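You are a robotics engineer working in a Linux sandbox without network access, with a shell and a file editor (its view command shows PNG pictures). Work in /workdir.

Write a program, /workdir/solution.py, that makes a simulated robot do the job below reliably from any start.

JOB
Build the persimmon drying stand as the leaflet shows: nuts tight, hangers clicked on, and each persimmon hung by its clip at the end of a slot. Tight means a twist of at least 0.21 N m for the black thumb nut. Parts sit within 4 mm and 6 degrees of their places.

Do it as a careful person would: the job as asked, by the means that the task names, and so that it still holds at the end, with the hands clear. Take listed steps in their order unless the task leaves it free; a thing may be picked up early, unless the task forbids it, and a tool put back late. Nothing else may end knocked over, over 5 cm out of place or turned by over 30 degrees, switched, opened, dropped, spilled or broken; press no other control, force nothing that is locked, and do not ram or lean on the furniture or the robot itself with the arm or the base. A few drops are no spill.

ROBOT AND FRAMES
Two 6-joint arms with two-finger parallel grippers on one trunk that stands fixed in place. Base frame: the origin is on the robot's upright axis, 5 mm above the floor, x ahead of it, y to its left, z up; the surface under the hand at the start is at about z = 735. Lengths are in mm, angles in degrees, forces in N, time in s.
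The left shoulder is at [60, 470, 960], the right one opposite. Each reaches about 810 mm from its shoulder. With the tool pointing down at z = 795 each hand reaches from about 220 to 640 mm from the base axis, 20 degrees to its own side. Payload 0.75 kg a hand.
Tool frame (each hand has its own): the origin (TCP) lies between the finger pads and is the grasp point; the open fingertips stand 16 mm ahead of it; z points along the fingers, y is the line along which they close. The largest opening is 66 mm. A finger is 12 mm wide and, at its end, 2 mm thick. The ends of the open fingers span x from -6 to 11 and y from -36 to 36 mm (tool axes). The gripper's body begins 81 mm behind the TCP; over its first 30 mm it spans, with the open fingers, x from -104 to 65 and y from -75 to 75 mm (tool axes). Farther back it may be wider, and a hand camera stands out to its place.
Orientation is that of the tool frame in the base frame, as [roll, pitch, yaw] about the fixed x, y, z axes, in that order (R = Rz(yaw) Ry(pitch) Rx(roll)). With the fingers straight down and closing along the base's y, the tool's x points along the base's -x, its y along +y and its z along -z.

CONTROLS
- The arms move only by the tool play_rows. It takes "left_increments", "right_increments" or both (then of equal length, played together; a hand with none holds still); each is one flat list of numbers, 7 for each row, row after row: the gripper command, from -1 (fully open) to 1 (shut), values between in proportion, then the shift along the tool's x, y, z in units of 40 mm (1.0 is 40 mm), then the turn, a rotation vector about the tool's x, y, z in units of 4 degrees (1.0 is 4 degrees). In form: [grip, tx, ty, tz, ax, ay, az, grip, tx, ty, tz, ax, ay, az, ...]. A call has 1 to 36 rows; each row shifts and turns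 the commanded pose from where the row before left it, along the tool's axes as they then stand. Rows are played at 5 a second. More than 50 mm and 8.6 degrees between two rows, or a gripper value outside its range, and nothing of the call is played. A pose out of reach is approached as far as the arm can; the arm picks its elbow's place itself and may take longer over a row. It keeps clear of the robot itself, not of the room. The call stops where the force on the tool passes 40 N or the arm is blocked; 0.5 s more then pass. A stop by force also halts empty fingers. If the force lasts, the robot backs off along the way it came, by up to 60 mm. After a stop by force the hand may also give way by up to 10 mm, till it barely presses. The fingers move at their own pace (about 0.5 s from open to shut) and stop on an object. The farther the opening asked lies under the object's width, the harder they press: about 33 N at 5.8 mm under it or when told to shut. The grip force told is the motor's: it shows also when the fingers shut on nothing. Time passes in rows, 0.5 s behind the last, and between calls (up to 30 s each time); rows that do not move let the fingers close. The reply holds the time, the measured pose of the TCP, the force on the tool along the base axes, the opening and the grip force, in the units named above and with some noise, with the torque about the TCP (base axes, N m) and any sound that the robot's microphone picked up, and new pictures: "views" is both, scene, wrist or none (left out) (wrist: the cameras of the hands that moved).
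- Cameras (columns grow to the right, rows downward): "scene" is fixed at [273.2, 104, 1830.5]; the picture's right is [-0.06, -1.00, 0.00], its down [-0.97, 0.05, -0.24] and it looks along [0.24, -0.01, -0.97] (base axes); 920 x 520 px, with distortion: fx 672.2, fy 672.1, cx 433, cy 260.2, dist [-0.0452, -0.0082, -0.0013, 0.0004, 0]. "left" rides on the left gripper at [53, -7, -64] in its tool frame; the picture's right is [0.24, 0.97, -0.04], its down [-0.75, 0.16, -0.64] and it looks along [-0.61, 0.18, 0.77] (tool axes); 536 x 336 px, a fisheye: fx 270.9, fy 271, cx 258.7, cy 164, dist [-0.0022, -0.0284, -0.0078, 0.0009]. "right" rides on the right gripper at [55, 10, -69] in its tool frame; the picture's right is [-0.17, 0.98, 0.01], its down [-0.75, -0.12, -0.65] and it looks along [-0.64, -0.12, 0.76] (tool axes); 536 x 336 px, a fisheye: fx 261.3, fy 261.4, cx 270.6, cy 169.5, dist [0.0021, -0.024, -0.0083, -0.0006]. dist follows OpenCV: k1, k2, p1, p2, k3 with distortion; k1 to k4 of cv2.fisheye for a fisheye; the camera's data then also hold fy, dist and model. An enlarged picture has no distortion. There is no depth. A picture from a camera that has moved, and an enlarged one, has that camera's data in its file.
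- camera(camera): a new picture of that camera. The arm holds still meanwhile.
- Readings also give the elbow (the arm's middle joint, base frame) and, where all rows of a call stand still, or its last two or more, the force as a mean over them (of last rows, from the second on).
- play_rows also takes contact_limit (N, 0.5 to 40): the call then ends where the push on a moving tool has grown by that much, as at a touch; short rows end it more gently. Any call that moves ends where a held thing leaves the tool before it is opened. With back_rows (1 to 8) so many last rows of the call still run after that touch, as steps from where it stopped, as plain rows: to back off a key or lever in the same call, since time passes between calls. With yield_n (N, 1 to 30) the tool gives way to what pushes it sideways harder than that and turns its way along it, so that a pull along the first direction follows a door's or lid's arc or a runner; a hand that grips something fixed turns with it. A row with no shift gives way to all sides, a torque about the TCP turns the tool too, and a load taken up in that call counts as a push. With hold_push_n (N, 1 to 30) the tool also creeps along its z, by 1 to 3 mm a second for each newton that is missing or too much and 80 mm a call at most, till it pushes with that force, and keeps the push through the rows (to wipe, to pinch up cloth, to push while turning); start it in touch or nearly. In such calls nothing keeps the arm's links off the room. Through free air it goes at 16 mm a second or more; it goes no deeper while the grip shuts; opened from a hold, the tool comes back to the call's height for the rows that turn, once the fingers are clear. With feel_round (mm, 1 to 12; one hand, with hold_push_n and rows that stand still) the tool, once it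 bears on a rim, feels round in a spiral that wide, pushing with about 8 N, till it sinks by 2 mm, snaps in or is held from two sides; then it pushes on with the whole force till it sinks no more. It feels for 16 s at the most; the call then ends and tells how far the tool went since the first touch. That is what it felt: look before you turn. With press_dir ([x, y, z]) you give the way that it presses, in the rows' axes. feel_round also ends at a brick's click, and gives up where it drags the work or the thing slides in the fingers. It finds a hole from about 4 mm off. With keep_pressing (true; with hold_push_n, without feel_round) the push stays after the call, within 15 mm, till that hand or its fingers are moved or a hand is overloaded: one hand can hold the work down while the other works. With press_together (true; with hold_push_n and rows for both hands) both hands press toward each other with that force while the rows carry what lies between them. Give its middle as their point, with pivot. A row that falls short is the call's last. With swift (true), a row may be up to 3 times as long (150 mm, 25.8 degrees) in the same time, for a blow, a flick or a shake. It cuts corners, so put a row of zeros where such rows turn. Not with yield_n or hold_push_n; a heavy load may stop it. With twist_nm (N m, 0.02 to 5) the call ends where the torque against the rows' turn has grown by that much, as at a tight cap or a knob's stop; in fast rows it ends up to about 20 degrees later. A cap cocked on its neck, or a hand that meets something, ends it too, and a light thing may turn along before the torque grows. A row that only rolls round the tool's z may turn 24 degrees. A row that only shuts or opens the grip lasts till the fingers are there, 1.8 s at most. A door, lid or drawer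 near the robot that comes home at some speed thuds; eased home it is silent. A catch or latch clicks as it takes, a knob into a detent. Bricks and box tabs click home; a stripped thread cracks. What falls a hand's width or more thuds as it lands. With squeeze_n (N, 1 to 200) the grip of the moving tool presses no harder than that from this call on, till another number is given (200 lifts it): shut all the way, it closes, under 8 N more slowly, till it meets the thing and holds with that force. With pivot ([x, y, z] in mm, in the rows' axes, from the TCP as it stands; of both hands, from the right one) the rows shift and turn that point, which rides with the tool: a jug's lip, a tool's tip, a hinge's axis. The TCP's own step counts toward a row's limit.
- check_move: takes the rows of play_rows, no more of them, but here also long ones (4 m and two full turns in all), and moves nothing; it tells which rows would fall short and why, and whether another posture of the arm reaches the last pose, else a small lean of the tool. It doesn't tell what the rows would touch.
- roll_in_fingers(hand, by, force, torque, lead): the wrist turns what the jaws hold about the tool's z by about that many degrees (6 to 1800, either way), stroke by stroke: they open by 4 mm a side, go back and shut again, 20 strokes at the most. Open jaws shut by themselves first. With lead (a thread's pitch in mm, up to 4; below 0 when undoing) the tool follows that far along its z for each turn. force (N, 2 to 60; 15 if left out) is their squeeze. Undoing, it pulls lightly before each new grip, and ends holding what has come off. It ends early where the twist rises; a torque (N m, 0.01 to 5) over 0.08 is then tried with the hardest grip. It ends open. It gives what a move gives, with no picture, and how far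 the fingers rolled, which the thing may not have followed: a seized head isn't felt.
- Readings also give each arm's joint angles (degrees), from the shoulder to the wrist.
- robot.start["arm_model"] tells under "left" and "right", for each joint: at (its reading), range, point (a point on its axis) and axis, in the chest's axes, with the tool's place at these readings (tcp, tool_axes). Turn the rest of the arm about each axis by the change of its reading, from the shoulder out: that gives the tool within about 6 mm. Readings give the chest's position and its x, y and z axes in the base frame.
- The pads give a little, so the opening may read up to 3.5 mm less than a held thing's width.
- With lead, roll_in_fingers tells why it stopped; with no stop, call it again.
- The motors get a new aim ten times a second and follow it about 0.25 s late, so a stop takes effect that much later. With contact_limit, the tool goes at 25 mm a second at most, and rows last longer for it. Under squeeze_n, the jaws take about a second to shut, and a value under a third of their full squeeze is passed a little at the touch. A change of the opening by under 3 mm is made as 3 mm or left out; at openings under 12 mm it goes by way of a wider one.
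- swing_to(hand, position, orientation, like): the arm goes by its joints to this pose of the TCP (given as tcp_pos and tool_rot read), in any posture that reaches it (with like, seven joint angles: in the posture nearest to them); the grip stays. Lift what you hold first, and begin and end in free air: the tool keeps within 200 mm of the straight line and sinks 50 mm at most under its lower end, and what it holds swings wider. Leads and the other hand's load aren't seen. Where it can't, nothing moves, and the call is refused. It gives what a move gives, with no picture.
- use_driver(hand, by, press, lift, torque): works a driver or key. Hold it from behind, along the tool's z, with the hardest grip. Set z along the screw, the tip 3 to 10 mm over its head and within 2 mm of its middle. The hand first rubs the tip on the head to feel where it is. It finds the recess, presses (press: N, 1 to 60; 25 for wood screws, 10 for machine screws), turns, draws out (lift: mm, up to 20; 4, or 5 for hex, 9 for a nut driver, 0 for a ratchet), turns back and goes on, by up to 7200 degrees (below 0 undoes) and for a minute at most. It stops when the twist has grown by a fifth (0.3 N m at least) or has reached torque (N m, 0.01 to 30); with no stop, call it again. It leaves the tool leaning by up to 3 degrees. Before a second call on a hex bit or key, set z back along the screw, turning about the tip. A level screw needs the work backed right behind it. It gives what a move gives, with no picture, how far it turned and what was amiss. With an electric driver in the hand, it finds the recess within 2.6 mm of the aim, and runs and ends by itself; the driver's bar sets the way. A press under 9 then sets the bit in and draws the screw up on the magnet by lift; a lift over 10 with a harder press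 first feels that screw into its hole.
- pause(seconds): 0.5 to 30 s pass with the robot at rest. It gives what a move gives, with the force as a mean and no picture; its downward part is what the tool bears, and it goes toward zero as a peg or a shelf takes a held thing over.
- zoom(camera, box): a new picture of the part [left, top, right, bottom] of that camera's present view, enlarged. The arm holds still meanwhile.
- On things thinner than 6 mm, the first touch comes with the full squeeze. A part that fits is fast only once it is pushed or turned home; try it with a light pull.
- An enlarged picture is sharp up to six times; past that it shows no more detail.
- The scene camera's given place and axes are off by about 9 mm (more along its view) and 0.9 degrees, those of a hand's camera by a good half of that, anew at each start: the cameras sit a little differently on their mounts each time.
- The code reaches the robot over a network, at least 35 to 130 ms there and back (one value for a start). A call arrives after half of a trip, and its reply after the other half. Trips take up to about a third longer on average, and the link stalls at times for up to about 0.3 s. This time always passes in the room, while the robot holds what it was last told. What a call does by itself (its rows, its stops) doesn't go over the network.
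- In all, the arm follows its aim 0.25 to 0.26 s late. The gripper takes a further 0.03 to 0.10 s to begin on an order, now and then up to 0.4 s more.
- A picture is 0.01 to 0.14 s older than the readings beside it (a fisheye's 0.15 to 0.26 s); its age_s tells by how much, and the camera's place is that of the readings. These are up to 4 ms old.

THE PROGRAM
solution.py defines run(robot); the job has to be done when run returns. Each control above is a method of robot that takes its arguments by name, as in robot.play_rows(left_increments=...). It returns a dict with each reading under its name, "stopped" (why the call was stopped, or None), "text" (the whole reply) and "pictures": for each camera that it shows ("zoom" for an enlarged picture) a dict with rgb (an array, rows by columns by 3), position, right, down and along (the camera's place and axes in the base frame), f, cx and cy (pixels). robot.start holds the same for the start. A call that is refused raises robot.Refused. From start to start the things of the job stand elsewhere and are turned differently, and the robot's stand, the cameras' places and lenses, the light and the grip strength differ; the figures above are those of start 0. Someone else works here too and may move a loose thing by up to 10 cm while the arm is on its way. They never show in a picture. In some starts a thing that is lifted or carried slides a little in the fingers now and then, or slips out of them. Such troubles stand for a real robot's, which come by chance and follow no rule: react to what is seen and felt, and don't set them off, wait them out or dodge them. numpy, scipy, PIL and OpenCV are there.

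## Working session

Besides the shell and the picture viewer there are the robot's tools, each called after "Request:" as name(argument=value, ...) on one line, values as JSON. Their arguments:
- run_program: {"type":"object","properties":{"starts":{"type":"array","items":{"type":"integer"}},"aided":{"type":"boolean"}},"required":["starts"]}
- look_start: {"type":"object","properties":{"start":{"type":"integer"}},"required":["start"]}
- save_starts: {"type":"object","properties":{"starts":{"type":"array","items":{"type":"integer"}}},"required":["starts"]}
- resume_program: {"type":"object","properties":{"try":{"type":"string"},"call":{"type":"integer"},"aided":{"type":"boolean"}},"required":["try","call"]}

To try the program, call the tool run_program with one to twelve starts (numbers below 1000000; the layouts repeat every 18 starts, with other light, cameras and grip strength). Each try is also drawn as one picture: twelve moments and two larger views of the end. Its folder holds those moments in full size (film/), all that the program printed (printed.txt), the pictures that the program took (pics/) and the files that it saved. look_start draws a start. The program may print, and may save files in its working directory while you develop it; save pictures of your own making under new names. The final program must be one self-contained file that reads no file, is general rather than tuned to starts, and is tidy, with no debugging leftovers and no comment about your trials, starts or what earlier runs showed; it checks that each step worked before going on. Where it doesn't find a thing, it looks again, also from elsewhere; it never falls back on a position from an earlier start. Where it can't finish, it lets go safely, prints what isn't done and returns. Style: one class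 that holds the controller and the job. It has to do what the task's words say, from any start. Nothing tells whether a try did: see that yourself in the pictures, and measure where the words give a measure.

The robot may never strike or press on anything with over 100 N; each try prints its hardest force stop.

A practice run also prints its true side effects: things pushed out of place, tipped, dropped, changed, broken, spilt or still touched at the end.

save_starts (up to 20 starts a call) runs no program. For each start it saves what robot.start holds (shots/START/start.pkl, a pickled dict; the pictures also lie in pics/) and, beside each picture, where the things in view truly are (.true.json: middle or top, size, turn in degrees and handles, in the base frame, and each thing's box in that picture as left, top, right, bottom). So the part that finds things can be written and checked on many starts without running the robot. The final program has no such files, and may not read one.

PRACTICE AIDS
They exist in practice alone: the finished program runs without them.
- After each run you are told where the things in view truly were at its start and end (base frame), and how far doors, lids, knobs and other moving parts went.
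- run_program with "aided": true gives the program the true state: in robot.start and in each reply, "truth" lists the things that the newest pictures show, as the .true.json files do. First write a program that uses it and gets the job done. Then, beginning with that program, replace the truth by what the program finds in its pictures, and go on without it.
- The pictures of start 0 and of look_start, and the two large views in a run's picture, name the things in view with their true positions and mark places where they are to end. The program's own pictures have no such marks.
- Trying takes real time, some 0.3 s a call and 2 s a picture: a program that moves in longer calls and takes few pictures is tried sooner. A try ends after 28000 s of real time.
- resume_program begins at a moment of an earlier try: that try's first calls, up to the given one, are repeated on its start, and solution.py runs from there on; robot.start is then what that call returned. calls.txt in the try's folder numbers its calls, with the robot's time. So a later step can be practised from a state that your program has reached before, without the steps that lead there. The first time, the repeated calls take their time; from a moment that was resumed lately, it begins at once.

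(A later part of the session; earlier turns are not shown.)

```bash
cd /workdir && cat src/10_geo.py src/20_shapes.py src/30_vision.py
```

```text
"""Builds the persimmon drying stand: posts, beam, thumb nuts, hangers and persimmons.

One Kalman filter holds the places of all parts and cameras and the errors of the joint readings. It is fed by
fitting the parts' edges to the pictures. Lengths are in mm, angles in degrees, forces in N.
"""
from contextlib import suppress
from functools import lru_cache
from itertools import permutations, product

import cv2
import numpy as np
from scipy.spatial import ConvexHull, KDTree
from scipy.spatial.transform import Rotation

RAD = np.pi / 180
X, Y, UP = np.eye(3)


# ---------------------------------------------------------------------------------------------------- poses

def unit(v):
    v = np.asarray(v, float)
    return v / np.maximum(np.linalg.norm(v, axis=-1, keepdims=True), 1e-12)


def turn(vector):
    """Rotation matrix of a rotation vector."""
    return cv2.Rodrigues(RAD * np.asarray(vector, float))[0]


def turn_of(matrix):
    """Rotation vector of a rotation or a pose."""
    return Rotation.from_matrix(matrix[:3, :3]).as_rotvec(degrees=True)


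def pose(position=(0, 0, 0), rotation=None):
    out = np.eye(4)
    out[:3, 3] = position
    if rotation is not None:
        out[:3, :3] = rotation
    return out


def flat_pose(x, y, z, yaw=0.0):
    return pose((x, y, z), turn(yaw * UP))


def inverse(T):
    return pose(-T[:3, :3].T @ T[:3, 3], T[:3, :3].T)


def carry(T, points):
    return np.asarray(points, float) @ T[:3, :3].T + T[:3, 3]


def shifted(T, shift):
    return pose(shift) @ T


def heading_of(v):
    return np.degrees(np.arctan2(v[1], v[0]))


def yaw_of(T):
    return heading_of(T[:, 0])


def tilt_of(T):
    return np.degrees(np.arccos(np.clip(T[2, 2], -1, 1)))


def wrap(angle, period=360.0):
    return (angle + period / 2) % period - period / 2


def gap(A, B):
    """Distance and angle between two poses."""
    cosine = ((A[:3, :3] * B[:3, :3]).sum() - 1) / 2
    return np.linalg.norm(A[:3, 3] - B[:3, 3]), np.degrees(np.arccos(np.clip(cosine, -1, 1)))


def blend(A, B, t):
    return pose(A[:3, 3] + t * (B[:3, 3] - A[:3, 3]), A[:3, :3] @ turn(t * turn_of(A[:3, :3].T @ B[:3, :3])))


def tool_axes(heading, lean=0.0, bank=0.0):
    """Fingers down and closing across the heading, their tips leaning out along it and banked to its left."""
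    return turn(heading * UP) @ turn(bank * X) @ turn((180 - lean) * Y)


def ramp(value, low, high):
    return np.minimum(np.maximum((value - low) / (high - low), 0), 1)


# ----------------------------------------------------------------------------------------------------- arms

SIDE = {'left': 1, 'right': -1}
OTHER = {'left': 'right', 'right': 'left'}
SHOULDER = {hand: np.array([60.0, 470.0 * side, 960.0]) for hand, side in SIDE.items()}
LINKS = np.array([[0, 0, 0], [59.7, 0, 300], [300, 0, 0], [0, 0, 0], [199.8, 0, 0], [0, 0, 0]])
AXES = np.array([UP, Y, Y, X, Y, X])
ZERO = np.array([0, 0, 90.0, 0, 0, 0])
FLANGE = turn(90 * Y)
LIMITS = np.array([[-150, -60, 24, -95, 7, -168], [150, 68.7, 150, 95, 120, 168]])
STOPS = np.array([[-170, -100, 8, -170, 5, -174], [170, 69.4, 170, 170, 125, 174]])
# How far the command runs ahead of a joint that turns backward or forward against its friction.
SLACK = np.array([[-0.12, -2.7, -0.7, -0.1, -0.2, -0.1], [0.12, -0.25, -0.1, 0.1, 0.2, 0.1]])
STIR = np.array([0.03, 0.15, 0.08, 0.1, 0.1, 0.15])  # the least turn that is worth asking of each joint
REVERSAL = np.array([0.8, 0.9, 0.7, 0.8, 0.8, 0.8])  # the share of the slack that a small step back takes up
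STIFFNESS = np.array([2.9, 4.6, 4.0, 1.5, 2.0, 0.5])  # N m per degree


def chain(hand, q):
    """Tool pose, and each joint's point and axis, at these joint angles."""
    R, p, points, axes = np.eye(3), SHOULDER[hand], [], []
    for angle, axis, link in zip(q - ZERO, AXES, LINKS):
        points.append(p)
        axes.append(R @ axis)
        R = R @ turn(axis * angle)
        p = p + R @ link
    return pose(p, R @ FLANGE), np.array(points), np.array(axes)


def forward(hand, q):
    return chain(hand, q)[0]


def backward(hand, T):
    """Joint angles for tool poses, elbow up and wrist bent down; the arm is stretched toward a pose out of reach."""
    w = T[..., :3, 3] - LINKS[4, 0] * T[..., :3, 2] - SHOULDER[hand]
    upper, fore, d = np.linalg.norm(LINKS[1]), LINKS[2, 0], np.linalg.norm(w, axis=-1)
    crook = np.arctan2(LINKS[1, 0], LINKS[1, 2])
    q1 = np.arctan2(w[..., 1], w[..., 0])
    q2 = np.arccos(w[..., 2] / d) - np.arccos(np.minimum((upper**2 + d * d - fore**2) / (2 * upper * d), 1)) - crook
    q3 = np.arccos(np.clip((d * d - upper**2 - fore**2) / (2 * upper * fore), -1, 1)) + crook
    along = np.stack([np.cos(q1) * np.sin(q2 + q3), np.sin(q1) * np.sin(q2 + q3), np.cos(q2 + q3)], -1)
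    across = np.stack([-np.sin(q1), np.cos(q1), 0 * q1], -1)
    W = np.stack([along, across, np.cross(along, across)], -2) @ T[..., :3, :3] @ FLANGE.T
    return np.degrees(np.stack([q1, q2, q3, np.arctan2(W[..., 1, 0], -W[..., 2, 0]),
                                np.arccos(np.clip(W[..., 0, 0], -1, 1)), np.arctan2(W[..., 0, 1], W[..., 0, 2])], -1))


def levelled(hand, q, up):
    """A posture near by, with the wrist in the same place, in which this direction of the tool points up."""
    T = forward(hand, q)
    axis = np.cross(up, T[2, :3])
    R = turn(np.degrees(np.arctan2(np.linalg.norm(axis), up @ T[2, :3])) * unit(axis))
    return np.clip(backward(hand, T @ pose(LINKS[4, 0] * (R[:, 2] - UP), R)), *STOPS)


def strain(q):
    """How awkward postures are; endless beyond the joints' limits."""
    room = np.minimum(q - LIMITS[0], LIMITS[1] - q)
    return np.where(room > 0, np.exp(-np.abs(room) / [10, 6, 18, 15, 17, 8]), np.inf).sum(-1)


def jacobian(hand, q, point):
    """Shift of a point that rides with the tool, and the tool's turn, for a degree of each joint."""
    _, points, axes = chain(hand, q)
    return np.vstack([RAD * np.cross(axes, point - points).T, axes.T])


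def burden(hand, q):
    """The shoulder's sag and friction grow with the arm's reach."""
    return np.array([1, np.linalg.norm((carry(forward(hand, q), -100 * UP) - SHOULDER[hand])[:2]) / 500, 1, 1, 1, 1])


def give(hand, q, force):
    """How far the command has to lie beyond the joints for the tool to press with a force."""
    return jacobian(hand, q, forward(hand, q)[:3, 3])[:3].T @ force / (1000 * RAD * STIFFNESS)


def read_pose(reply, hand):
    rotation = Rotation.from_euler('xyz', reply[hand + '_tool_rot'], degrees=True)
    return pose(reply[hand + '_tcp_pos'], rotation.as_matrix())


# --------------------------------------------------------------------------------------------------- shapes

AIR, PALE, BROWN, ORANGE, GREEN, BLACK, HOLE, WHITE, STEEL, FINGER, HIDDEN = range(11)


def solid(corners, material):
    """A convex body: its corners, face planes, and edges with the normals of their two faces."""
    corners = np.asarray(corners, float)
    hull = ConvexHull(corners)
    planes, edges, normals = hull.equations, [], []
    for i, neighbours in enumerate(hull.neighbors):
        for k, j in enumerate(neighbours):
            if i < j and planes[i, :3] @ planes[j, :3] < 0.9995:
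                edges.append(np.delete(hull.simplices[i], k))
                normals.append(planes[[i, j], :3])
    middle = (corners.min(0) + corners.max(0)) / 2
    return dict(corners=corners, triangles=corners[hull.simplices], planes=np.unique(planes.round(5), axis=0),
                edges=np.array(edges), normals=np.array(normals), material=material, middle=middle,
                radius=np.linalg.norm(corners - middle, axis=1).max())


def box(length, width, low, high, material, x=0.0, y=0.0):
    return solid(list(product((x - length / 2, x + length / 2), (y - width / 2, y + width / 2), (low, high))), material)


def lathe(rings, sides, material, x=0.0):
    """A body through regular polygons, given as (height, radius)."""
    angles = (np.arange(sides) + 0.5) * 2 * np.pi / sides
    return solid([(x + r * np.cos(a), r * np.sin(a), z) for z, r in rings for a in angles], material)


def skin(solids, spacing):
    """Points all over some bodies."""
    points = []
    for a, b, c in np.concatenate([s['triangles'] for s in solids]):
        n = int(max(np.linalg.norm([b - a, c - a, c - b], axis=1)) / spacing) + 1
        points += [a + (i * (b - a) + j * (c - a)) / n for i in range(n + 1) for j in range(n + 1 - i)]
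    points = np.array(points)
    thinned = points[np.unique(np.round(points / spacing), axis=0, return_index=True)[1]]
    return np.concatenate([thinned] + [s['corners'] for s in solids])


# The kit at its nominal size; the filter finds the common scale.
SPAN, PITCH = 135.0, 72.0
SOLE_TOP, THROAT, TENON, POST_TOP, STUD = 26.0, 24.9, 21.3, 104.0, 31.2
BEAM_TOP, NOTCH_FLOOR, NOTCH = 22.0, 17.0, 30.0
PLATE_LOW, PLATE_TOP, SLOT_END, HANGER_END = 15.1, 19.1, 46.5, 72.4
STEM, PERCH, HEAD_LOW, HEAD_TOP = 2.5, 64.2, 66.0, 76.0
LANDS = [-155] + [k * PITCH + s * NOTCH / 2 for k in (-1, 0, 1) for s in (-1, 1)] + [155]
PRONG = [(SLOT_END, 3.1, PLATE_TOP), (62.5, 3.1, PLATE_TOP), (HANGER_END, 7.1, PLATE_LOW + 1),
         (HANGER_END, 14, PLATE_LOW + 1), (62.5, 14, PLATE_TOP), (SLOT_END, 14, PLATE_TOP)]
LEG = [(17.9, 0), (17.9, PLATE_LOW), (14.4, PLATE_LOW), (14.4, 3), (16.5, 0)]
STUD_TOP, STAND_TOP = POST_TOP + STUD, SOLE_TOP + POST_TOP + BEAM_TOP
SHAPES = {
    'sole': [box(330, 160, 0, THROAT, BROWN), box(247.2, 22.8, THROAT, SOLE_TOP, BROWN)]
    + [box(330, 68.6, THROAT, SOLE_TOP, BROWN, 0, s * 45.7) for s in (-1, 1)]
    + [box(18.6, 22.8, THROAT, SOLE_TOP, BROWN, s * 155.7) for s in (-1, 1)]
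    + [box(20.7, 20.7, THROAT - 1, THROAT + 0.001, HOLE, s * SPAN) for s in (-1, 1)],
    'block': [box(120, 70, 0, 26, BROWN)],
    'post': [box(26, 26, 0, POST_TOP, PALE), lathe([(-TENON, 11.6), (1.8 - TENON, 14.1), (0, 14.1)], 4, PALE),
             lathe([(POST_TOP, 3.7), (STUD_TOP - 3, 3.9), (STUD_TOP, 1.8)], 16, STEEL)],
    'beam': [box(310, 28, 0, NOTCH_FLOOR, PALE)]
    + [box(b - a, 28, NOTCH_FLOOR, BEAM_TOP, PALE, (a + b) / 2) for a, b in zip(LANDS[::2], LANDS[1::2])]
    + [lathe([(BEAM_TOP - 1, 4.6), (BEAM_TOP + 0.001, 4.6)], 16, HOLE, s * SPAN) for s in (-1, 1)],
    'nut': [lathe([(4, 15.05), (16, 15.05)], 10, BLACK), lathe([(15, 4.4), (16.001, 4.4)], 16, HOLE),
            lathe([(0, 9), (4, 9)], 16, STEEL)],
    'hanger': [box(2 * SLOT_END, 28, PLATE_LOW, PLATE_TOP, GREEN), box(26.2, 16.2, PLATE_TOP, 32.2, GREEN)]
    + [solid([(s * x, y, z) for x, z in LEG for y in (-14, 14)], GREEN) for s in (-1, 1)]
    + [solid([(s * x, t * y, z) for x, y, top in PRONG for z in (PLATE_LOW, top)], GREEN)
       for s, t in product((-1, 1), repeat=2)],
    'persimmon': [lathe([(0, 11.6), (6.3, 22.8), (17.6, 27.3), (31, 27.5), (43.8, 23.1), (49.5, 10)], 28, ORANGE),
                  lathe([(45, 21), (48, 21), (51, 4)], 8, HIDDEN),
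                  lathe([(50, STEM), (HEAD_LOW, STEM)], 12, WHITE),
                  lathe([(HEAD_LOW, 7.42), (HEAD_TOP - 1, 7.42), (HEAD_TOP + 0.3, 6.2)], 20, WHITE)],
}

TIP = 16.0
# Cross-sections of a finger in the tool's frame: z, and the ranges of x and of y outward from half the opening.
SECTIONS = [(TIP, (-1.5, 8.5), (-0.1, 1.5)), (-18, (-14.3, 15), (3.4, 16.7)), (-33, (-21, 35), (5, 25)),
            (-46, (-21, 35), (6, 26)), (-85, (-18, 22), (8, 28))]
FINGERS = {s: [solid([(x, s * y, z) for z, xs, ys in sections for x in xs for y in ys], material)
               for sections, material in ((SECTIONS[:2], FINGER), (SECTIONS[1:], HIDDEN))] for s in (-1, 1)}
PALM = [box(64, 150, -115, -81, HIDDEN), box(70, 80, -215, -115, HIDDEN), box(76, 54, -155, -79, HIDDEN, -72)]
BRACKET = [box(38, 52, -100, -60, HIDDEN, 50)]
PLINTH = ([box(376, 1400, 600, 841, HIDDEN)], np.eye(4))
BACKDROP = ([box(400, 1400, 600, 1050, HIDDEN, 980)], np.eye(4))  # where the leaflet stands
LIMB = [box(1, 1, 0, 1, HIDDEN)]
FINGER_SKIN = {s: skin(finger, 6) for s, finger in FINGERS.items()}
PALM_SKIN = skin(PALM + BRACKET, 14)
BACK_OFF = pose(-50 * UP)
PALM_WAKE = skin([solid([*s['corners'], *carry(BACK_OFF, s['corners'])], HIDDEN) for s in PALM + BRACKET], 14)
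HAND_CORNERS = np.concatenate([s['corners'] for s in PALM + BRACKET + FINGERS[1]])
SKINS = {kind: skin(solids, 8) for kind, solids in SHAPES.items()}


def hull_of(opening):
    """Points all over a hand."""
    return np.concatenate([PALM_SKIN, *(points + s * opening / 2 * Y for s, points in FINGER_SKIN.items())])


def distance(bodies, points, far=60.0):
    """How near the points come to (solids, placement) pairs; below zero if one is inside."""
    least = far
    for solids, T in bodies:
        inner, scale = carry(np.linalg.inv(T), points), np.linalg.norm(T[:3, 0])
        for s in solids:
            near = inner[((inner - s['middle'])**2).sum(1) < (s['radius'] + max(least, 0))**2]
            if len(near):
                least = min(least, scale * (near @ s['planes'][:, :3].T + s['planes'][:, 3]).max(1).min())
    return least


def cast(bodies, rays):
    """First hit of each ray from the origin on (solids, placement) pairs: range, normal and material."""
    reach, normal, material = np.full(len(rays), 1e6), np.zeros((len(rays), 3)), np.zeros(len(rays), int)
    for solids, T in bodies:
        back = np.linalg.inv(T)
        eye, ways = back[:3, 3], rays @ back[:3, :3].T
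        square = (ways * ways).sum(1)
        for s in solids:
            to = s['middle'] - eye
            near = np.flatnonzero(to @ to - (ways @ to)**2 / square < s['radius']**2)
            if not len(near):
                continue
            slope = ways[near] @ s['planes'][:, :3].T
            slope[np.abs(slope) < 1e-9] = 1e-9
            t = -(s['planes'][:, :3] @ eye + s['planes'][:, 3]) / slope
            enter = np.where(slope < 0, t, -1e9)
            face, first = enter.argmax(1), enter.max(1)
            hit = (first < np.where(slope > 0, t, 1e9).min(1)) & (first > 0) & (first < reach[near])
            reach[near[hit]], material[near[hit]] = first[hit], s['material']
            normal[near[hit]] = unit(s['planes'][face[hit], :3] @ T[:3, :3].T)
    return reach, normal, material


# ------------------------------------------------------------------------------------------------- pictures

def camera_pose(picture):
    u, _, vt = np.linalg.svd(np.column_stack([picture['right'], picture['down'], picture['along']]))
    return pose(picture['position'], u @ vt)


def project(lens, points):
    """Pixels of points that are given in the camera's frame."""
    x, y, z = np.moveaxis(np.asarray(points, float), -1, 0)
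    if lens.get('model') == 'fisheye':
        r = np.maximum(np.hypot(x, y), 1e-9)
        t = np.minimum(np.arctan2(r, z), 1.45)
        k = t * np.polyval([*lens['dist'][::-1], 1], t * t) / r
    else:
        k = 1 / np.maximum(z, 1.0)
        if lens.get('model') == 'radial':
            r2 = np.minimum((x * x + y * y) * k * k, 1.5)
            k = k * (1 + lens['dist'][0] * r2 + lens['dist'][1] * r2 * r2)
    return np.stack([lens['cx'] + lens['f'] * k * x, lens['cy'] + lens.get('fy', lens['f']) * k * y], -1)


def in_view(lens, points, border=3):
    pixels, size = project(lens, points), np.array(lens['rgb'].shape[1::-1])
    return (points[..., 2] > 15) & (pixels > border).all(-1) & (pixels < size - 1 - border).all(-1)


def colours_at(picture, pixels, blur):
    """The picture's colours at an array of rows of pixels, blurred over about that many pixels."""
    level = 2**int(np.clip(np.round(np.log2(blur)), 0, 3))
    blurred, stride = picture.setdefault('blurred', {}), max(level // 2, 1)
    if level not in blurred:
        blurred[level] = cv2.GaussianBlur(picture['rgb'], (0, 0), 0.7 * level)[::stride, ::stride].copy()
    where = (pixels / stride).astype(np.float32)
    return cv2.remap(blurred[level], where, None, cv2.INTER_LINEAR, borderMode=cv2.BORDER_REPLICATE).astype(np.float32)


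def hue_of(colours):
    """By what share green outweighs red, and blue."""
    r, g, b = np.moveaxis(colours, -1, 0)
    return np.array([g - r, g - b]) / (r + g + b + 12)


def likeness(picture, colours, material):
    """How much colours look like a material, and not like the table."""
    over_red, over_blue = hue_of(colours)
    top = np.maximum(np.maximum(colours[..., 0], colours[..., 1]), colours[..., 2])
    light = top / picture['light']
    if material in (PALE, BROWN, ORANGE):
        return ramp(over_blue - over_red + 0.05 * (material == PALE), 0.04, 0.11) * ramp(over_red, 0.055, 0.015)
    if material == GREEN:
        return ramp(over_red, 0.06, 0.14) * ramp(over_blue - max(picture['table'][1], 0.02), 0.03, 0.11)
    if material == BLACK:
        grey = np.clip(0.8 * np.abs(picture['table']).max(), 0.01, 0.07)
        glossy = ramp(np.maximum(np.abs(over_red), np.abs(over_blue)), grey, 0.6 * grey) * ramp(light, 1.1, 0.9)
        return np.maximum(ramp(light, 0.62, 0.38) * ramp(np.abs(over_red), 0.3, 0.15), 0.8 * glossy)
    if material in (HOLE, FINGER):
        return ramp(light, 1.1, 0.5)
    if material == WHITE:
        return ramp(colours.min(-1) / (top + 1), 0.55, 0.75) * ramp(light, 0.2, 0.6)
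    return np.ones_like(top)


def fitness(picture, before, after, sides):
    """How well the colours on the two sides of edges (a row for each edge) go with the materials expected there."""
    out = np.ones(before.shape[:-1])
    for pair in np.unique(sides, axis=0):
        rows = (sides == pair).all(1)
        for (colours, own), (beyond, opposite) in permutations(zip((before[rows], after[rows]), pair)):
            if own == GREEN:  # its sheen may be no greener than the table
                over_red, over_blue = hue_of(colours)
                sheen = ramp(over_red, 0.02, 0.06) * ramp(over_blue, -0.01, 0.03)
                out[rows] *= 0.1 + 0.9 * np.maximum(likeness(picture, colours, own), 0.7 * sheen)
            elif own != AIR:
                out[rows] *= 0.1 + 0.9 * likeness(picture, colours, own)
            elif opposite == GREEN:  # shadows on a greenish table are green too, but less so
                as_green = ramp(hue_of(beyond)[1] - hue_of(colours)[1], 0.12, 0.04)
                out[rows] *= 1 - 0.55 * as_green * likeness(picture, colours, opposite)
            elif opposite not in (STEEL, WHITE):
                out[rows] *= 1 - 0.55 * likeness(picture, colours, opposite)
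    return out


def contrast(before, after):
    step = ((after - before)**2).sum(-1) / ((before + after).sum(-1) * 2 / 3 + 16)
    return step / (step + 0.36)


def outline(picture, solids, T, scenery=None, spacing=3.0, most=300):
    """Marks on a body's visible edges: the point, its pixel, the way across the edge and the materials on both sides."""
    eye, ends = np.linalg.inv(T)[:3, 3], []
    for s in solids:
        pairs = s['corners'][s['edges']]
        front = np.einsum('efk,ek->ef', s['normals'], eye - pairs[:, 0]) > 0
        sharp = (s['normals'][:, 0] * s['normals'][:, 1]).sum(1) < 0.6
        ends.append(pairs[(front[:, 0] != front[:, 1]) | (front.all(1) & sharp)])
    ends = np.concatenate(ends)
    seen = project(picture, carry(T, ends))
    count = np.clip(np.linalg.norm(seen[:, 1] - seen[:, 0], axis=1) / spacing, 1, 150).astype(int)
    edge = np.repeat(np.arange(len(ends)), count)
    way = ends[edge, 1] - ends[edge, 0]
    points = ends[edge, 0] + np.concatenate([(np.arange(n) + 0.5) / n for n in count])[:, None] * way
    keep = some_of(np.flatnonzero(in_view(picture, carry(T, points))), 3 * most)
    there, ahead = carry(T, points[keep]), carry(T, points[keep] + 0.1 * unit(way[keep]))
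    pixels = project(picture, there)
    across = unit(project(picture, ahead) - pixels)[:, ::-1] * [1, -1]
    beside = np.concatenate([pixels - 0.1 * across, pixels + 0.1 * across]) - [picture['cx'], picture['cy']]
    hits = cast(scenery or [(solids, T)], unit(np.column_stack([beside, np.full(len(beside), picture['f'])])))
    reach, normal, material = (a.reshape(2, len(there), *a.shape[1:]) for a in hits)
    if solids[0]['material'] == FINGER:
        material[material < FINGER] = AIR
    elif solids[0]['material'] != BLACK:
        material[(material == HIDDEN) & (reach > reach.min(0) + 3)] = AIR
    visible = (np.abs(reach.min(0) - np.linalg.norm(there, axis=1)) < 1) & (material != HIDDEN).all(0)
    visible &= ~((material == FINGER).any(0) & (material == BLACK).any(0))
    differs = (material[0] != material[1]) | (np.abs(reach[0] - reach[1]) > 2) | ((normal[0] * normal[1]).sum(1) < 0.8)
    keep = some_of(np.flatnonzero(visible & differs), most)
    return dict(points=there[keep], pixels=pixels[keep], across=across[keep], sides=material[:, keep].T)


def some_of(items, most):
    return items[np.linspace(0, len(items) - 1, min(most, len(items))).astype(int)]


def edges_near(picture, marks, span):
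    """For each mark the five likeliest edges within a span of pixels across it: their offsets and strengths."""
    coarse = max(1.0, span / 14)
    offsets = coarse * np.arange(-span / coarse - 3.5, span / coarse + 3.6, 0.5)
    at = marks['pixels'][:, None] + offsets[:, None] * marks['across'][:, None]
    along = coarse * marks['across'][:, None, ::-1] * [1, -1]
    line = sum(colours_at(picture, at + k * along, coarse) for k in (-1.2, 0, 1.2)) / 3
    step = np.linalg.norm(line[:, 8:-4] - line[:, 4:-8], axis=2)
    left, middle, right = step[:, :-2], step[:, 1:-1], step[:, 2:]
    peak = (middle >= left) & (middle > right)
    where = offsets[7:-7] + peak * coarse * 0.25 * (left - right) / np.minimum(left - 2 * middle + right, -1e-6)
    strength = peak * contrast(line[:, 5:-9], line[:, 9:-5])
    strength *= fitness(picture, line[:, 2:-12], line[:, 12:-2], marks['sides'])
    best = np.argsort(-strength, axis=1)[:, :5]
    return np.take_along_axis(where, best, 1), np.take_along_axis(strength, best, 1)


def match_edges(slopes, where, strength, weight, wide, narrow, starts):
    """Finds the state, with a unit normal prior, that moves the marks onto edges.

    The tolerance of each mark shrinks from wide to narrow. Gives the best state that any of the starts leads to,
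    its information matrix and how well each mark is met.
    """
    states, trust = starts, weight * np.minimum(1, 2 * strength.max(1))
    for t in np.linspace(0, 1.2, 11):
        sigma = wide * (narrow / wide)**min(t, 1)
        share = strength * np.exp(-0.5 * ((where - (states @ slopes.T)[..., None]) / sigma[:, None])**2)
        total = share.sum(2)
        pull = slopes.T * (trust * total / (total + 0.15) / sigma**2)[:, None]
        information = pull @ slopes + np.eye(slopes.shape[1])
        states = np.linalg.solve(information, pull @ ((share * where).sum(2) / (total + 1e-9))[..., None])[..., 0]
    met = (strength * np.exp(-0.5 * ((where - (states @ slopes.T)[..., None]) / (1.7 * narrow[:, None]))**2)).max(2)
    best = np.argmax(met @ weight / weight.sum() - 0.004 * (states**2).sum(1))
    return states[best], information[best], met[best]
```

```bash
cd /workdir && tools/tr 062 | cut -c1-200 | head -60; cat src/40_state.py
```

```text
== 062_start282 l15 r39 
751 start_nut the fingers did not close on the nut 2
776 FOUND nut 2 [498.8 214.2 741.7] 0.01 [-1.2 -0.8 0.3 5.1 0.0]
1396 hang_persimmon (left hand): the held thing left the tool
1413 FOUND persimmon 6 [545.0 397.9 741.8] 0.01 [-2.0 -1.1 1.0 0.0 0.0]
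1516 hang_persimmon (left hand): the held thing left the tool
1531 FOUND persimmon 6 [236.4 86.4 742.1] 0.01 [-1.6 -0.6 1.2 0.0 0.0]
1688 CPU 270 MB 334
== 062_start283 l3 r31 
354 lay_out the nut 2 is not where it was
382 FOUND nut 2 [505.9 -69.1 744.9] 0.01 [-2.1 3.9 -2.9 -0.1 0.0]
1462 hang_persimmon (left hand): the held thing left the tool
1488 FOUND persimmon 5 [290.6 -57.4 835.5] 0.18 [-2.4 3.7 -2.4 0.0 0.2]
1751 CPU 275 MB 357
== 062_start285 l9 r34 
381 lay_out the nut 1 is not where it was
406 FOUND nut 1 [422.3 -372.2 734.3] 0.01 [6.3 2.8 0.7 -8.6 0.0]
807 start_nut the nut 1 is askew in the fingers
818 LOAD nut 1 True [-0.2 -0.5 -1.4] tilt 0.86 [1.9 3.3 0.5 -10.3 -0.1]
875 start_nut the nut 1 is askew in the fingers
887 LOAD nut 1 True [0.4 -0.6 -2.0] tilt 1.07 [1.8 2.9 0.8 -9.3 0.1]
1207 click_hanger the hanger 2 cannot be moved
1240 FOUND hanger 2 [742.0 -205.0 735.5] 0.02 [5.0 5.0 1.3 -0.0 0.0]
1334 hang_persimmon (left hand): the held thing left the tool
1350 FOUND persimmon 2 [528.1 315.3 735.5] 0.01 [1.1 3.3 1.6 0.0 0.0]
1815 CPU 265 MB 348
== 062_start286 l14 r9 
1602 CPU 215 MB 342
== 062_start288 l1 r16 
638 mount_beam the beam or its place is not to be seen
652 LOAD beam True [-0.2 0.1 0.1] tilt 0.75 [5.0 -1.8 1.1 -0.4 -0.3]
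1804 CPU 242 MB 350
== 062_start289 l14 r20 
222 lay_out the beam is not where it was
244 FOUND beam [446.5 -27.0 736.7] 0.04 [0.5 -3.0 -1.9 -0.7 0.0]
1627 CPU 236 MB 345
== 062_start290 l12 r24 
526 mount_beam (right hand): the held thing left the tool
546 FOUND beam [333.8 32.4 758.5] 0.67 [-4.3 2.4 0.3 0.1 0.7]
1437 hang_persimmon (left hand): the held thing left the tool
1454 FOUND persimmon 2 [422.0 408.1 733.7] 0.01 [-6.0 1.1 1.0 0.0 0.0]
1736 CPU 235 MB 357
== 062_start291 l40 r4 
762 tighten_nut (right hand): the held thing left the tool
1311 hang_persimmon the persimmon 5 is not where it was
1328 FOUND persimmon 5 [589.8 201.6 740.9] 0.02 [-0.2 -1.5 -0.5 0.0 0.0]
1654 CPU 229 MB 316
# -------------------------------------------------------------------------------------------------- the job

COUNT = {'sole': 1, 'beam': 1, 'persimmon': 6, 'post': 2, 'block': 1, 'hanger': 3, 'nut': 2}
# The turn about its upright axis after which a part looks the same.
PERIOD = {'sole': 180, 'beam': 180, 'persimmon': 15, 'post': 90, 'block': 180, 'hanger': 180, 'nut': 36}
# How far a part that has fallen may have rolled about its x axis.
ROLLS = {'beam': (90, 180), 'persimmon': (30, 68, 90, 115), 'post': (90,), 'hanger': (90, 114, 180), 'nut': (90, 180)}
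# The rolls at which a part stays as it is set down.
RESTS = {'beam': (0, 90, 180), 'persimmon': (0, 90), 'post': (90,), 'hanger': (0, 90, 114, 180), 'nut': (0, 90, 180)}
STEPS = [('survey',), ('sole',), ('post', -1), ('post', 1), ('beam',),
         ('nut', -1), ('twist', -1), ('nut', 1), ('twist', 1), ('hanger', -1), ('hanger', 0), ('hanger', 1),
         *(('persimmon', notch, end) for end in (1, -1) for notch in (-1, 0, 1)), ('inspection',)]
PATIENCE = 10  # how often one step may fail
TABLE_HEIGHT = 738.0
WORK_AREA = np.array([[195.0, -570.0], [830.0, 570.0]])
FENCE = np.array([(x, y, 0) for x in range(205, 706, 10) for y in range(-600, 601, 10) if x in (205, 705) or abs(y) == 600])
SCENE_DOUBT = [10, 10, 12, 0.9, 0.9, 0.9]
ON_TABLE = np.array([1, 1, 0.02, 0.01, 0.01, 1])
IN_HAND = np.array([0.7, 0.2, 0.7, 0.5, 1.2, 0.5])
SLIP = np.array([4, 0.3, 4, 1.5, 10, 1.5])
JOLT = np.array([7, 7, 0.1, 0.05, 0.05, 4])
HOME = np.array([350.0, 0.0])
DRAG = 9.0  # the pull of each hand with which the sole slides
BEAM_SLIDE = 0.14  # the share of the sole's way by which the beam that rides on it stays behind
STOPOVER = 4.0  # the cost of setting a part down on its way
MAKESHIFT, LAST_RESORT = 5.0, 25.0  # the costs of grips that only serve to bring a part nearer
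# Where parts may be pinched: the point, the line along which the fingers close, the width, and a cost.
GRIPS = {
    'post': [((0, 0, z), axis, 26, cost) for z, cost in ((55, 0), (72, 0.2), (88, 0.5)) for axis in (X, Y)],
    'beam': [((0, 0, 11), Y, 28, 0)],
    'nut': [((0, 0, z), turn(a * UP) @ X, 28.5, cost)
            for z, cost in ((8.5, 0), (11.5, 1), (6, MAKESHIFT)) for a in range(0, 180, 36)],
    'hanger': [((0, 0, 26.5), X, 26, 0), ((0, 0, 26.5), Y, 16, 0), ((0, 0, 7), X, 36, MAKESHIFT)]
    + [((0, y, 28.5), X, 26, MAKESHIFT) for y in (-5, 0, 5)] + [((x, 0, 15), Y, 28, MAKESHIFT) for x in (-52, -32, 32, 52)],
    'persimmon': [((0, 0, z), turn(a * UP) @ X, width, cost) for a in range(0, 180, 15)
                  for z, width, cost in ((73, 15, 0), (25, 54, LAST_RESORT))],
}
# The points of each part that have to meet what bears it.
KEYS = {'post': [(0, 0, -TENON)], 'beam': [(-SPAN, 0, 0), (SPAN, 0, 0)], 'nut': [(0, 0, 0)],
        'hanger': [(0, -14, 0), (0, 14, 0)], 'persimmon': [(0, 0, HEAD_LOW - 6)]}
PAD = np.array([3.0, 0.0, 12.0])  # the point of the tool with which the fingers pinch
FINGERTIP = np.array([3.0, 0.0, TIP])
CLIP_SQUEEZE, FRUIT_SQUEEZE = 7.0, 4.0
STROKE, LEAD = 324.0, 1.3  # the wrist's turn from grip to grip, and a nut's way for each full turn
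TIGHT = 0.37  # N m as read, with the wrist's friction and a margin in it
GAPE = 16.0  # how much wider than a part the fingers open
PLUMB_REACH = 578.0  # how far from its shoulder an arm grips exactly with the fingers straight down
LIFT = 38 * UP
# Views from above all things for the left hand, mirrored for the right: x, y, height, heading, lean, bank.
SURVEY = [(400, 170, 240, -35, 25, 0), (430, 340, 250, -10, 0, 0), (350, 330, 250, 0, 35, 0),
          (370, 20, 230, 0, 15, -28), (400, 200, 240, 55, 0, 0), (440, 260, 230, -30, -25, 0),
          (520, 250, 240, -85, 10, 20), (500, 330, 240, -150, -5, 0)]


def kind_of(name):
    return name.split()[0]


def table_hue(picture):
    """The table's hue as a camera renders it."""
    points = carry(inverse(camera_pose(picture)), list(product(range(230, 681, 15), range(-520, 521, 15), [TABLE_HEIGHT])))
    colours = colours_at(picture, project(picture, points[in_view(picture, points)])[None], 2)[0]
    return np.median(hue_of(colours[colours.max(1) > 0.4 * np.percentile(colours.max(1), 80)]), axis=1)


def twins(kind):
    """The turns after which a part looks the same."""
    return np.array([flat_pose(0, 0, 0, yaw) for yaw in range(0, 360, PERIOD[kind])])


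@lru_cache
def grips(kind, scale):
    """All ways to hold a part: poses of the tool in its frame, widths and costs."""
    out = []
    for (point, axis, width, cost), sign, lean in product(GRIPS[kind], (-1, 1), range(0, 360, 5)):
        across = sign * axis
        along = -turn(lean * across) @ UP
        R = np.column_stack([np.cross(across, along), across, along])
        tool = pose(scale * np.array(point) - R @ (PAD * UP if kind == 'nut' else PAD), R)
        if distance([(SHAPES[kind], pose(rotation=scale * np.eye(3)))], carry(tool, hull_of(scale * width + 4)), 1) > 0:
            out.append((tool, scale * width, cost))
    return [np.array(column) for column in zip(*out)]


class StandBuilder:
    """Controller and job. A step that does not work out raises RuntimeError, and is tried again from a fresh look."""

    def __init__(self, robot):
        self.robot, self.reply = robot, robot.start
        self.lenses = robot.start['pictures']
        self.hues = {camera: table_hue(picture) for camera, picture in self.lenses.items()}
        self.random = np.random.default_rng(0)
        self.joints = {hand: backward(hand, read_pose(robot.start, hand)) for hand in SIDE}
        self.aim = dict(self.joints)
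        self.slack = {hand: SLACK.copy() for hand in SIDE}
        self.sense = {hand: np.zeros(6, int) for hand in SIDE}  # 1 for the joints that last turned forward
        self.jaws = {hand: -1.0 for hand in SIDE}
        self.bias = {hand: np.zeros(6) for hand in SIDE}
        self.last_view = {hand: forward(hand, self.joints[hand]) for hand in SIDE}
        self.scale = 1.0
        self.way_out = {hand: 60 * UP for hand in SIDE}
        self.fitted = {}  # the steps that are done, each with its part
        self.last_seen = {}
        self.fumbles = 0  # how often things have gone wrong since the last grasp
        self.setbacks, self.whim = 0, np.eye(3)  # how often the present step has failed, and the orientation now liked
        self.gape = GAPE  # less while a part is hemmed in
        self.clicked = False
        self.parts = [kind if n == 1 else f'{kind} {i + 1}' for kind, n in COUNT.items() for i in range(n)]
        frames = ['table', 'scene camera', *self.parts]
        frames += [hand + piece for hand in SIDE for piece in ('', ' shoulder', ' camera', ' joints')]
        self.slot = {name: slice(6 * i + 1, 6 * i + 7) for i, name in enumerate(frames)}
        self.covariance = 1e-6 * np.eye(6 * len(frames) + 1)
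        self.corrections = np.zeros(len(self.covariance))
        self.parent, self.local = {}, {}
        self.put('table', None, flat_pose(0, 0, TABLE_HEIGHT))
        self.put('scene camera', None, camera_pose(self.lenses['scene']))
        for hand in SIDE:
            self.put(hand + ' shoulder', None, pose(SHOULDER[hand]))
            self.put(hand + ' camera', hand, inverse(read_pose(robot.start, hand)) @ camera_pose(self.lenses[hand]))
        self.doubt_everything()

    # ---- what is known: a tree of frames, each with six entries in the filter's state; entry 0 is the kit's scale

    def put(self, name, parent, local, spread=0.0):
        """Sets a frame anew, at a pose in its parent."""
        self.parent[name], self.local[name] = parent, local
        self.covariance[self.slot[name]] = self.covariance[:, self.slot[name]] = 0
        self.doubt(name, np.maximum(spread, 1e-3))

    def doubt(self, name, spread):
        """A frame may have shifted and turned by about that much, in its parent's axes; a held part turns at the pads."""
        T = self.local.get(name, np.eye(4))
        effect = np.kron(np.eye(2), T[:3, :3].T)
        if name in self.parts and self.parent[name] in SIDE:
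            effect[:3, 3:] = RAD * np.cross(carry(inverse(T), PAD), T[:3, :3]).T
        self.covariance[self.slot[name], self.slot[name]] += effect @ np.diag(np.ones(6) * spread)**2 @ effect.T

    def doubt_everything(self):
        """Keeps all estimates, but trusts them no more than at the outset; the parts may be off all together."""
        self.covariance = 1e-6 * np.eye(len(self.covariance))
        self.covariance[0, 0] = 0.05**2
        self.doubt('table', [0, 0, 8, 0.05, 0.05, 0])
        self.doubt('scene camera', SCENE_DOUBT)
        for hand in SIDE:
            self.put(hand, hand + ' shoulder', np.eye(4))
            self.doubt(hand + ' shoulder', [5, 4, 3, 0.5, 0.5, 0])
            self.doubt(hand + ' joints', [0.9, 0.6, 0.8, 2.5, 2.5, 3])
            self.doubt(hand + ' camera', [5, 5, 5, 0.5, 0.5, 0.5])
        together = np.zeros((len(self.covariance), 2))
        for name in self.known():
            self.doubt(name, 9 * ON_TABLE + (kind_of(name) == 'post'))
            together[self.slot[name]][:3] = 30 * self.local[name][:2, :3].T
        self.covariance += together @ together.T

    def forget(self, name):
        self.last_seen[name] = self.where(name)
        del self.parent[name]

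    def known(self, kind=None):
        return [name for name in self.parts if self.root(name) in self.parent and kind in (None, kind_of(name))]

    def root(self, name):
        """The part that lies on the table or in a hand and bears this one."""
        return self.root(self.parent[name]) if self.parent.get(name) in self.parts else name

    def remember(self):
        return dict(self.parent), dict(self.local), dict(self.bias), self.scale, self.corrections, self.covariance.copy()

    def recall(self, memory):
        self.parent, self.local, self.bias = (dict(table) for table in memory[:3])
        self.scale, self.corrections, self.covariance = memory[3], memory[4], memory[5].copy()

    def correct(self, change):
        self.scale += change[0]
        self.corrections = self.corrections + change
        for name in self.local:
            step = change[self.slot[name]]
            self.local[name] = self.local[name] @ pose(step[:3], turn(step[3:]))
        for hand in SIDE:
            self.bias[hand] = self.bias[hand] + change[self.slot[hand + ' joints']]

    def drift(self, joints):
        """What the joints' biases don't explain of a hand's place changes as the hand moves."""
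        for hand in SIDE:
            now = forward(hand, joints[hand])
            shift, angle = gap(now, self.last_view[hand])
            kept = np.exp(-shift / 200 - angle / 60)
            self.last_view[hand], self.local[hand] = now, blend(np.eye(4), self.local[hand], kept)
            self.covariance[self.slot[hand]] *= kept
            self.covariance[:, self.slot[hand]] *= kept
            self.doubt(hand, np.sqrt(1 - kept**2) * np.repeat([0.6, 0.15], 3) + np.repeat([0.06, 0.04], 3))

    def where(self, name, joints=None):
        if name in SIDE:
            return self.mounting(name) @ forward(name, (joints or self.joints)[name] + self.bias[name]) @ self.local[name]
        if name not in self.parent:
            raise RuntimeError(f'the {name} has not been found')
        return self.where(self.parent[name], joints) @ self.local[name] if self.parent[name] else self.local[name]

    def mounting(self, hand):
        return self.local[hand + ' shoulder'] @ pose(-SHOULDER[hand])

    def angles(self, hand, T):
        """The joint readings at which a hand truly has this pose."""
        return backward(hand, inverse(self.mounting(hand)) @ T @ inverse(self.local[hand])) - self.bias[hand]

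    def twists(self, name, joints):
        """How a frame moves for each entry of the state: shift at the base's origin, and turn in radians."""
        out = self.twists(self.parent[name], joints) if self.parent[name] else np.zeros((6, len(self.covariance)))
        if name in SIDE:
            _, points, axes = chain(name, joints[name] + self.bias[name])
            out[:, self.slot[name + ' joints']] = RAD * np.vstack([np.cross(points, axes).T, axes.T])
        T = self.where(name, joints)
        R = T[:3, :3]
        out[:, self.slot[name]] = np.block([[R, RAD * np.cross(T[:3, 3], R.T).T], [0 * R, RAD * R]])
        return out

    def sized(self, T):
        return pose(T[:3, 3], self.scale * T[:3, :3])

    def point(self, name, nominal):
        """Where points of a part's nominal shape are."""
        return carry(self.sized(self.where(name)), nominal)

    def bodies(self, names, moment=None):
        """The solids of parts and hands with their placements, now or at the moment of a picture."""
        out = []
        for name in names:
            T = self.where(name, moment and moment['joints'])
            if name in SIDE:
                opening = moment['openings'][name] if moment else self.opening(name)
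                out += [(FINGERS[s], T @ pose(s * opening / 2 * Y)) for s in FINGERS]
            else:
                out.append((SHAPES[kind_of(name)], self.sized(T)))
        return out

    def scenery(self, picture):
        """All that may hide something in a picture, in its camera's frame."""
        joints, bodies = picture['joints'], [*self.bodies([*self.known(), *SIDE], picture), PLINTH]
        for hand in SIDE:
            bodies.append((PALM if picture['camera'] == hand + ' camera' else PALM + BRACKET, self.where(hand, joints)))
            points = carry(self.mounting(hand), chain(hand, joints[hand] + self.bias[hand])[1])
            for a, b in zip(points[1:3], points[2:4]):
                across = 85 * unit(np.cross(b - a, UP))
                bodies.append((LIMB, pose(a, np.column_stack([across, np.cross(unit(b - a), across), b - a]))))
        view = self.view(picture)
        return [(solids, view @ T) for solids, T in bodies]
```

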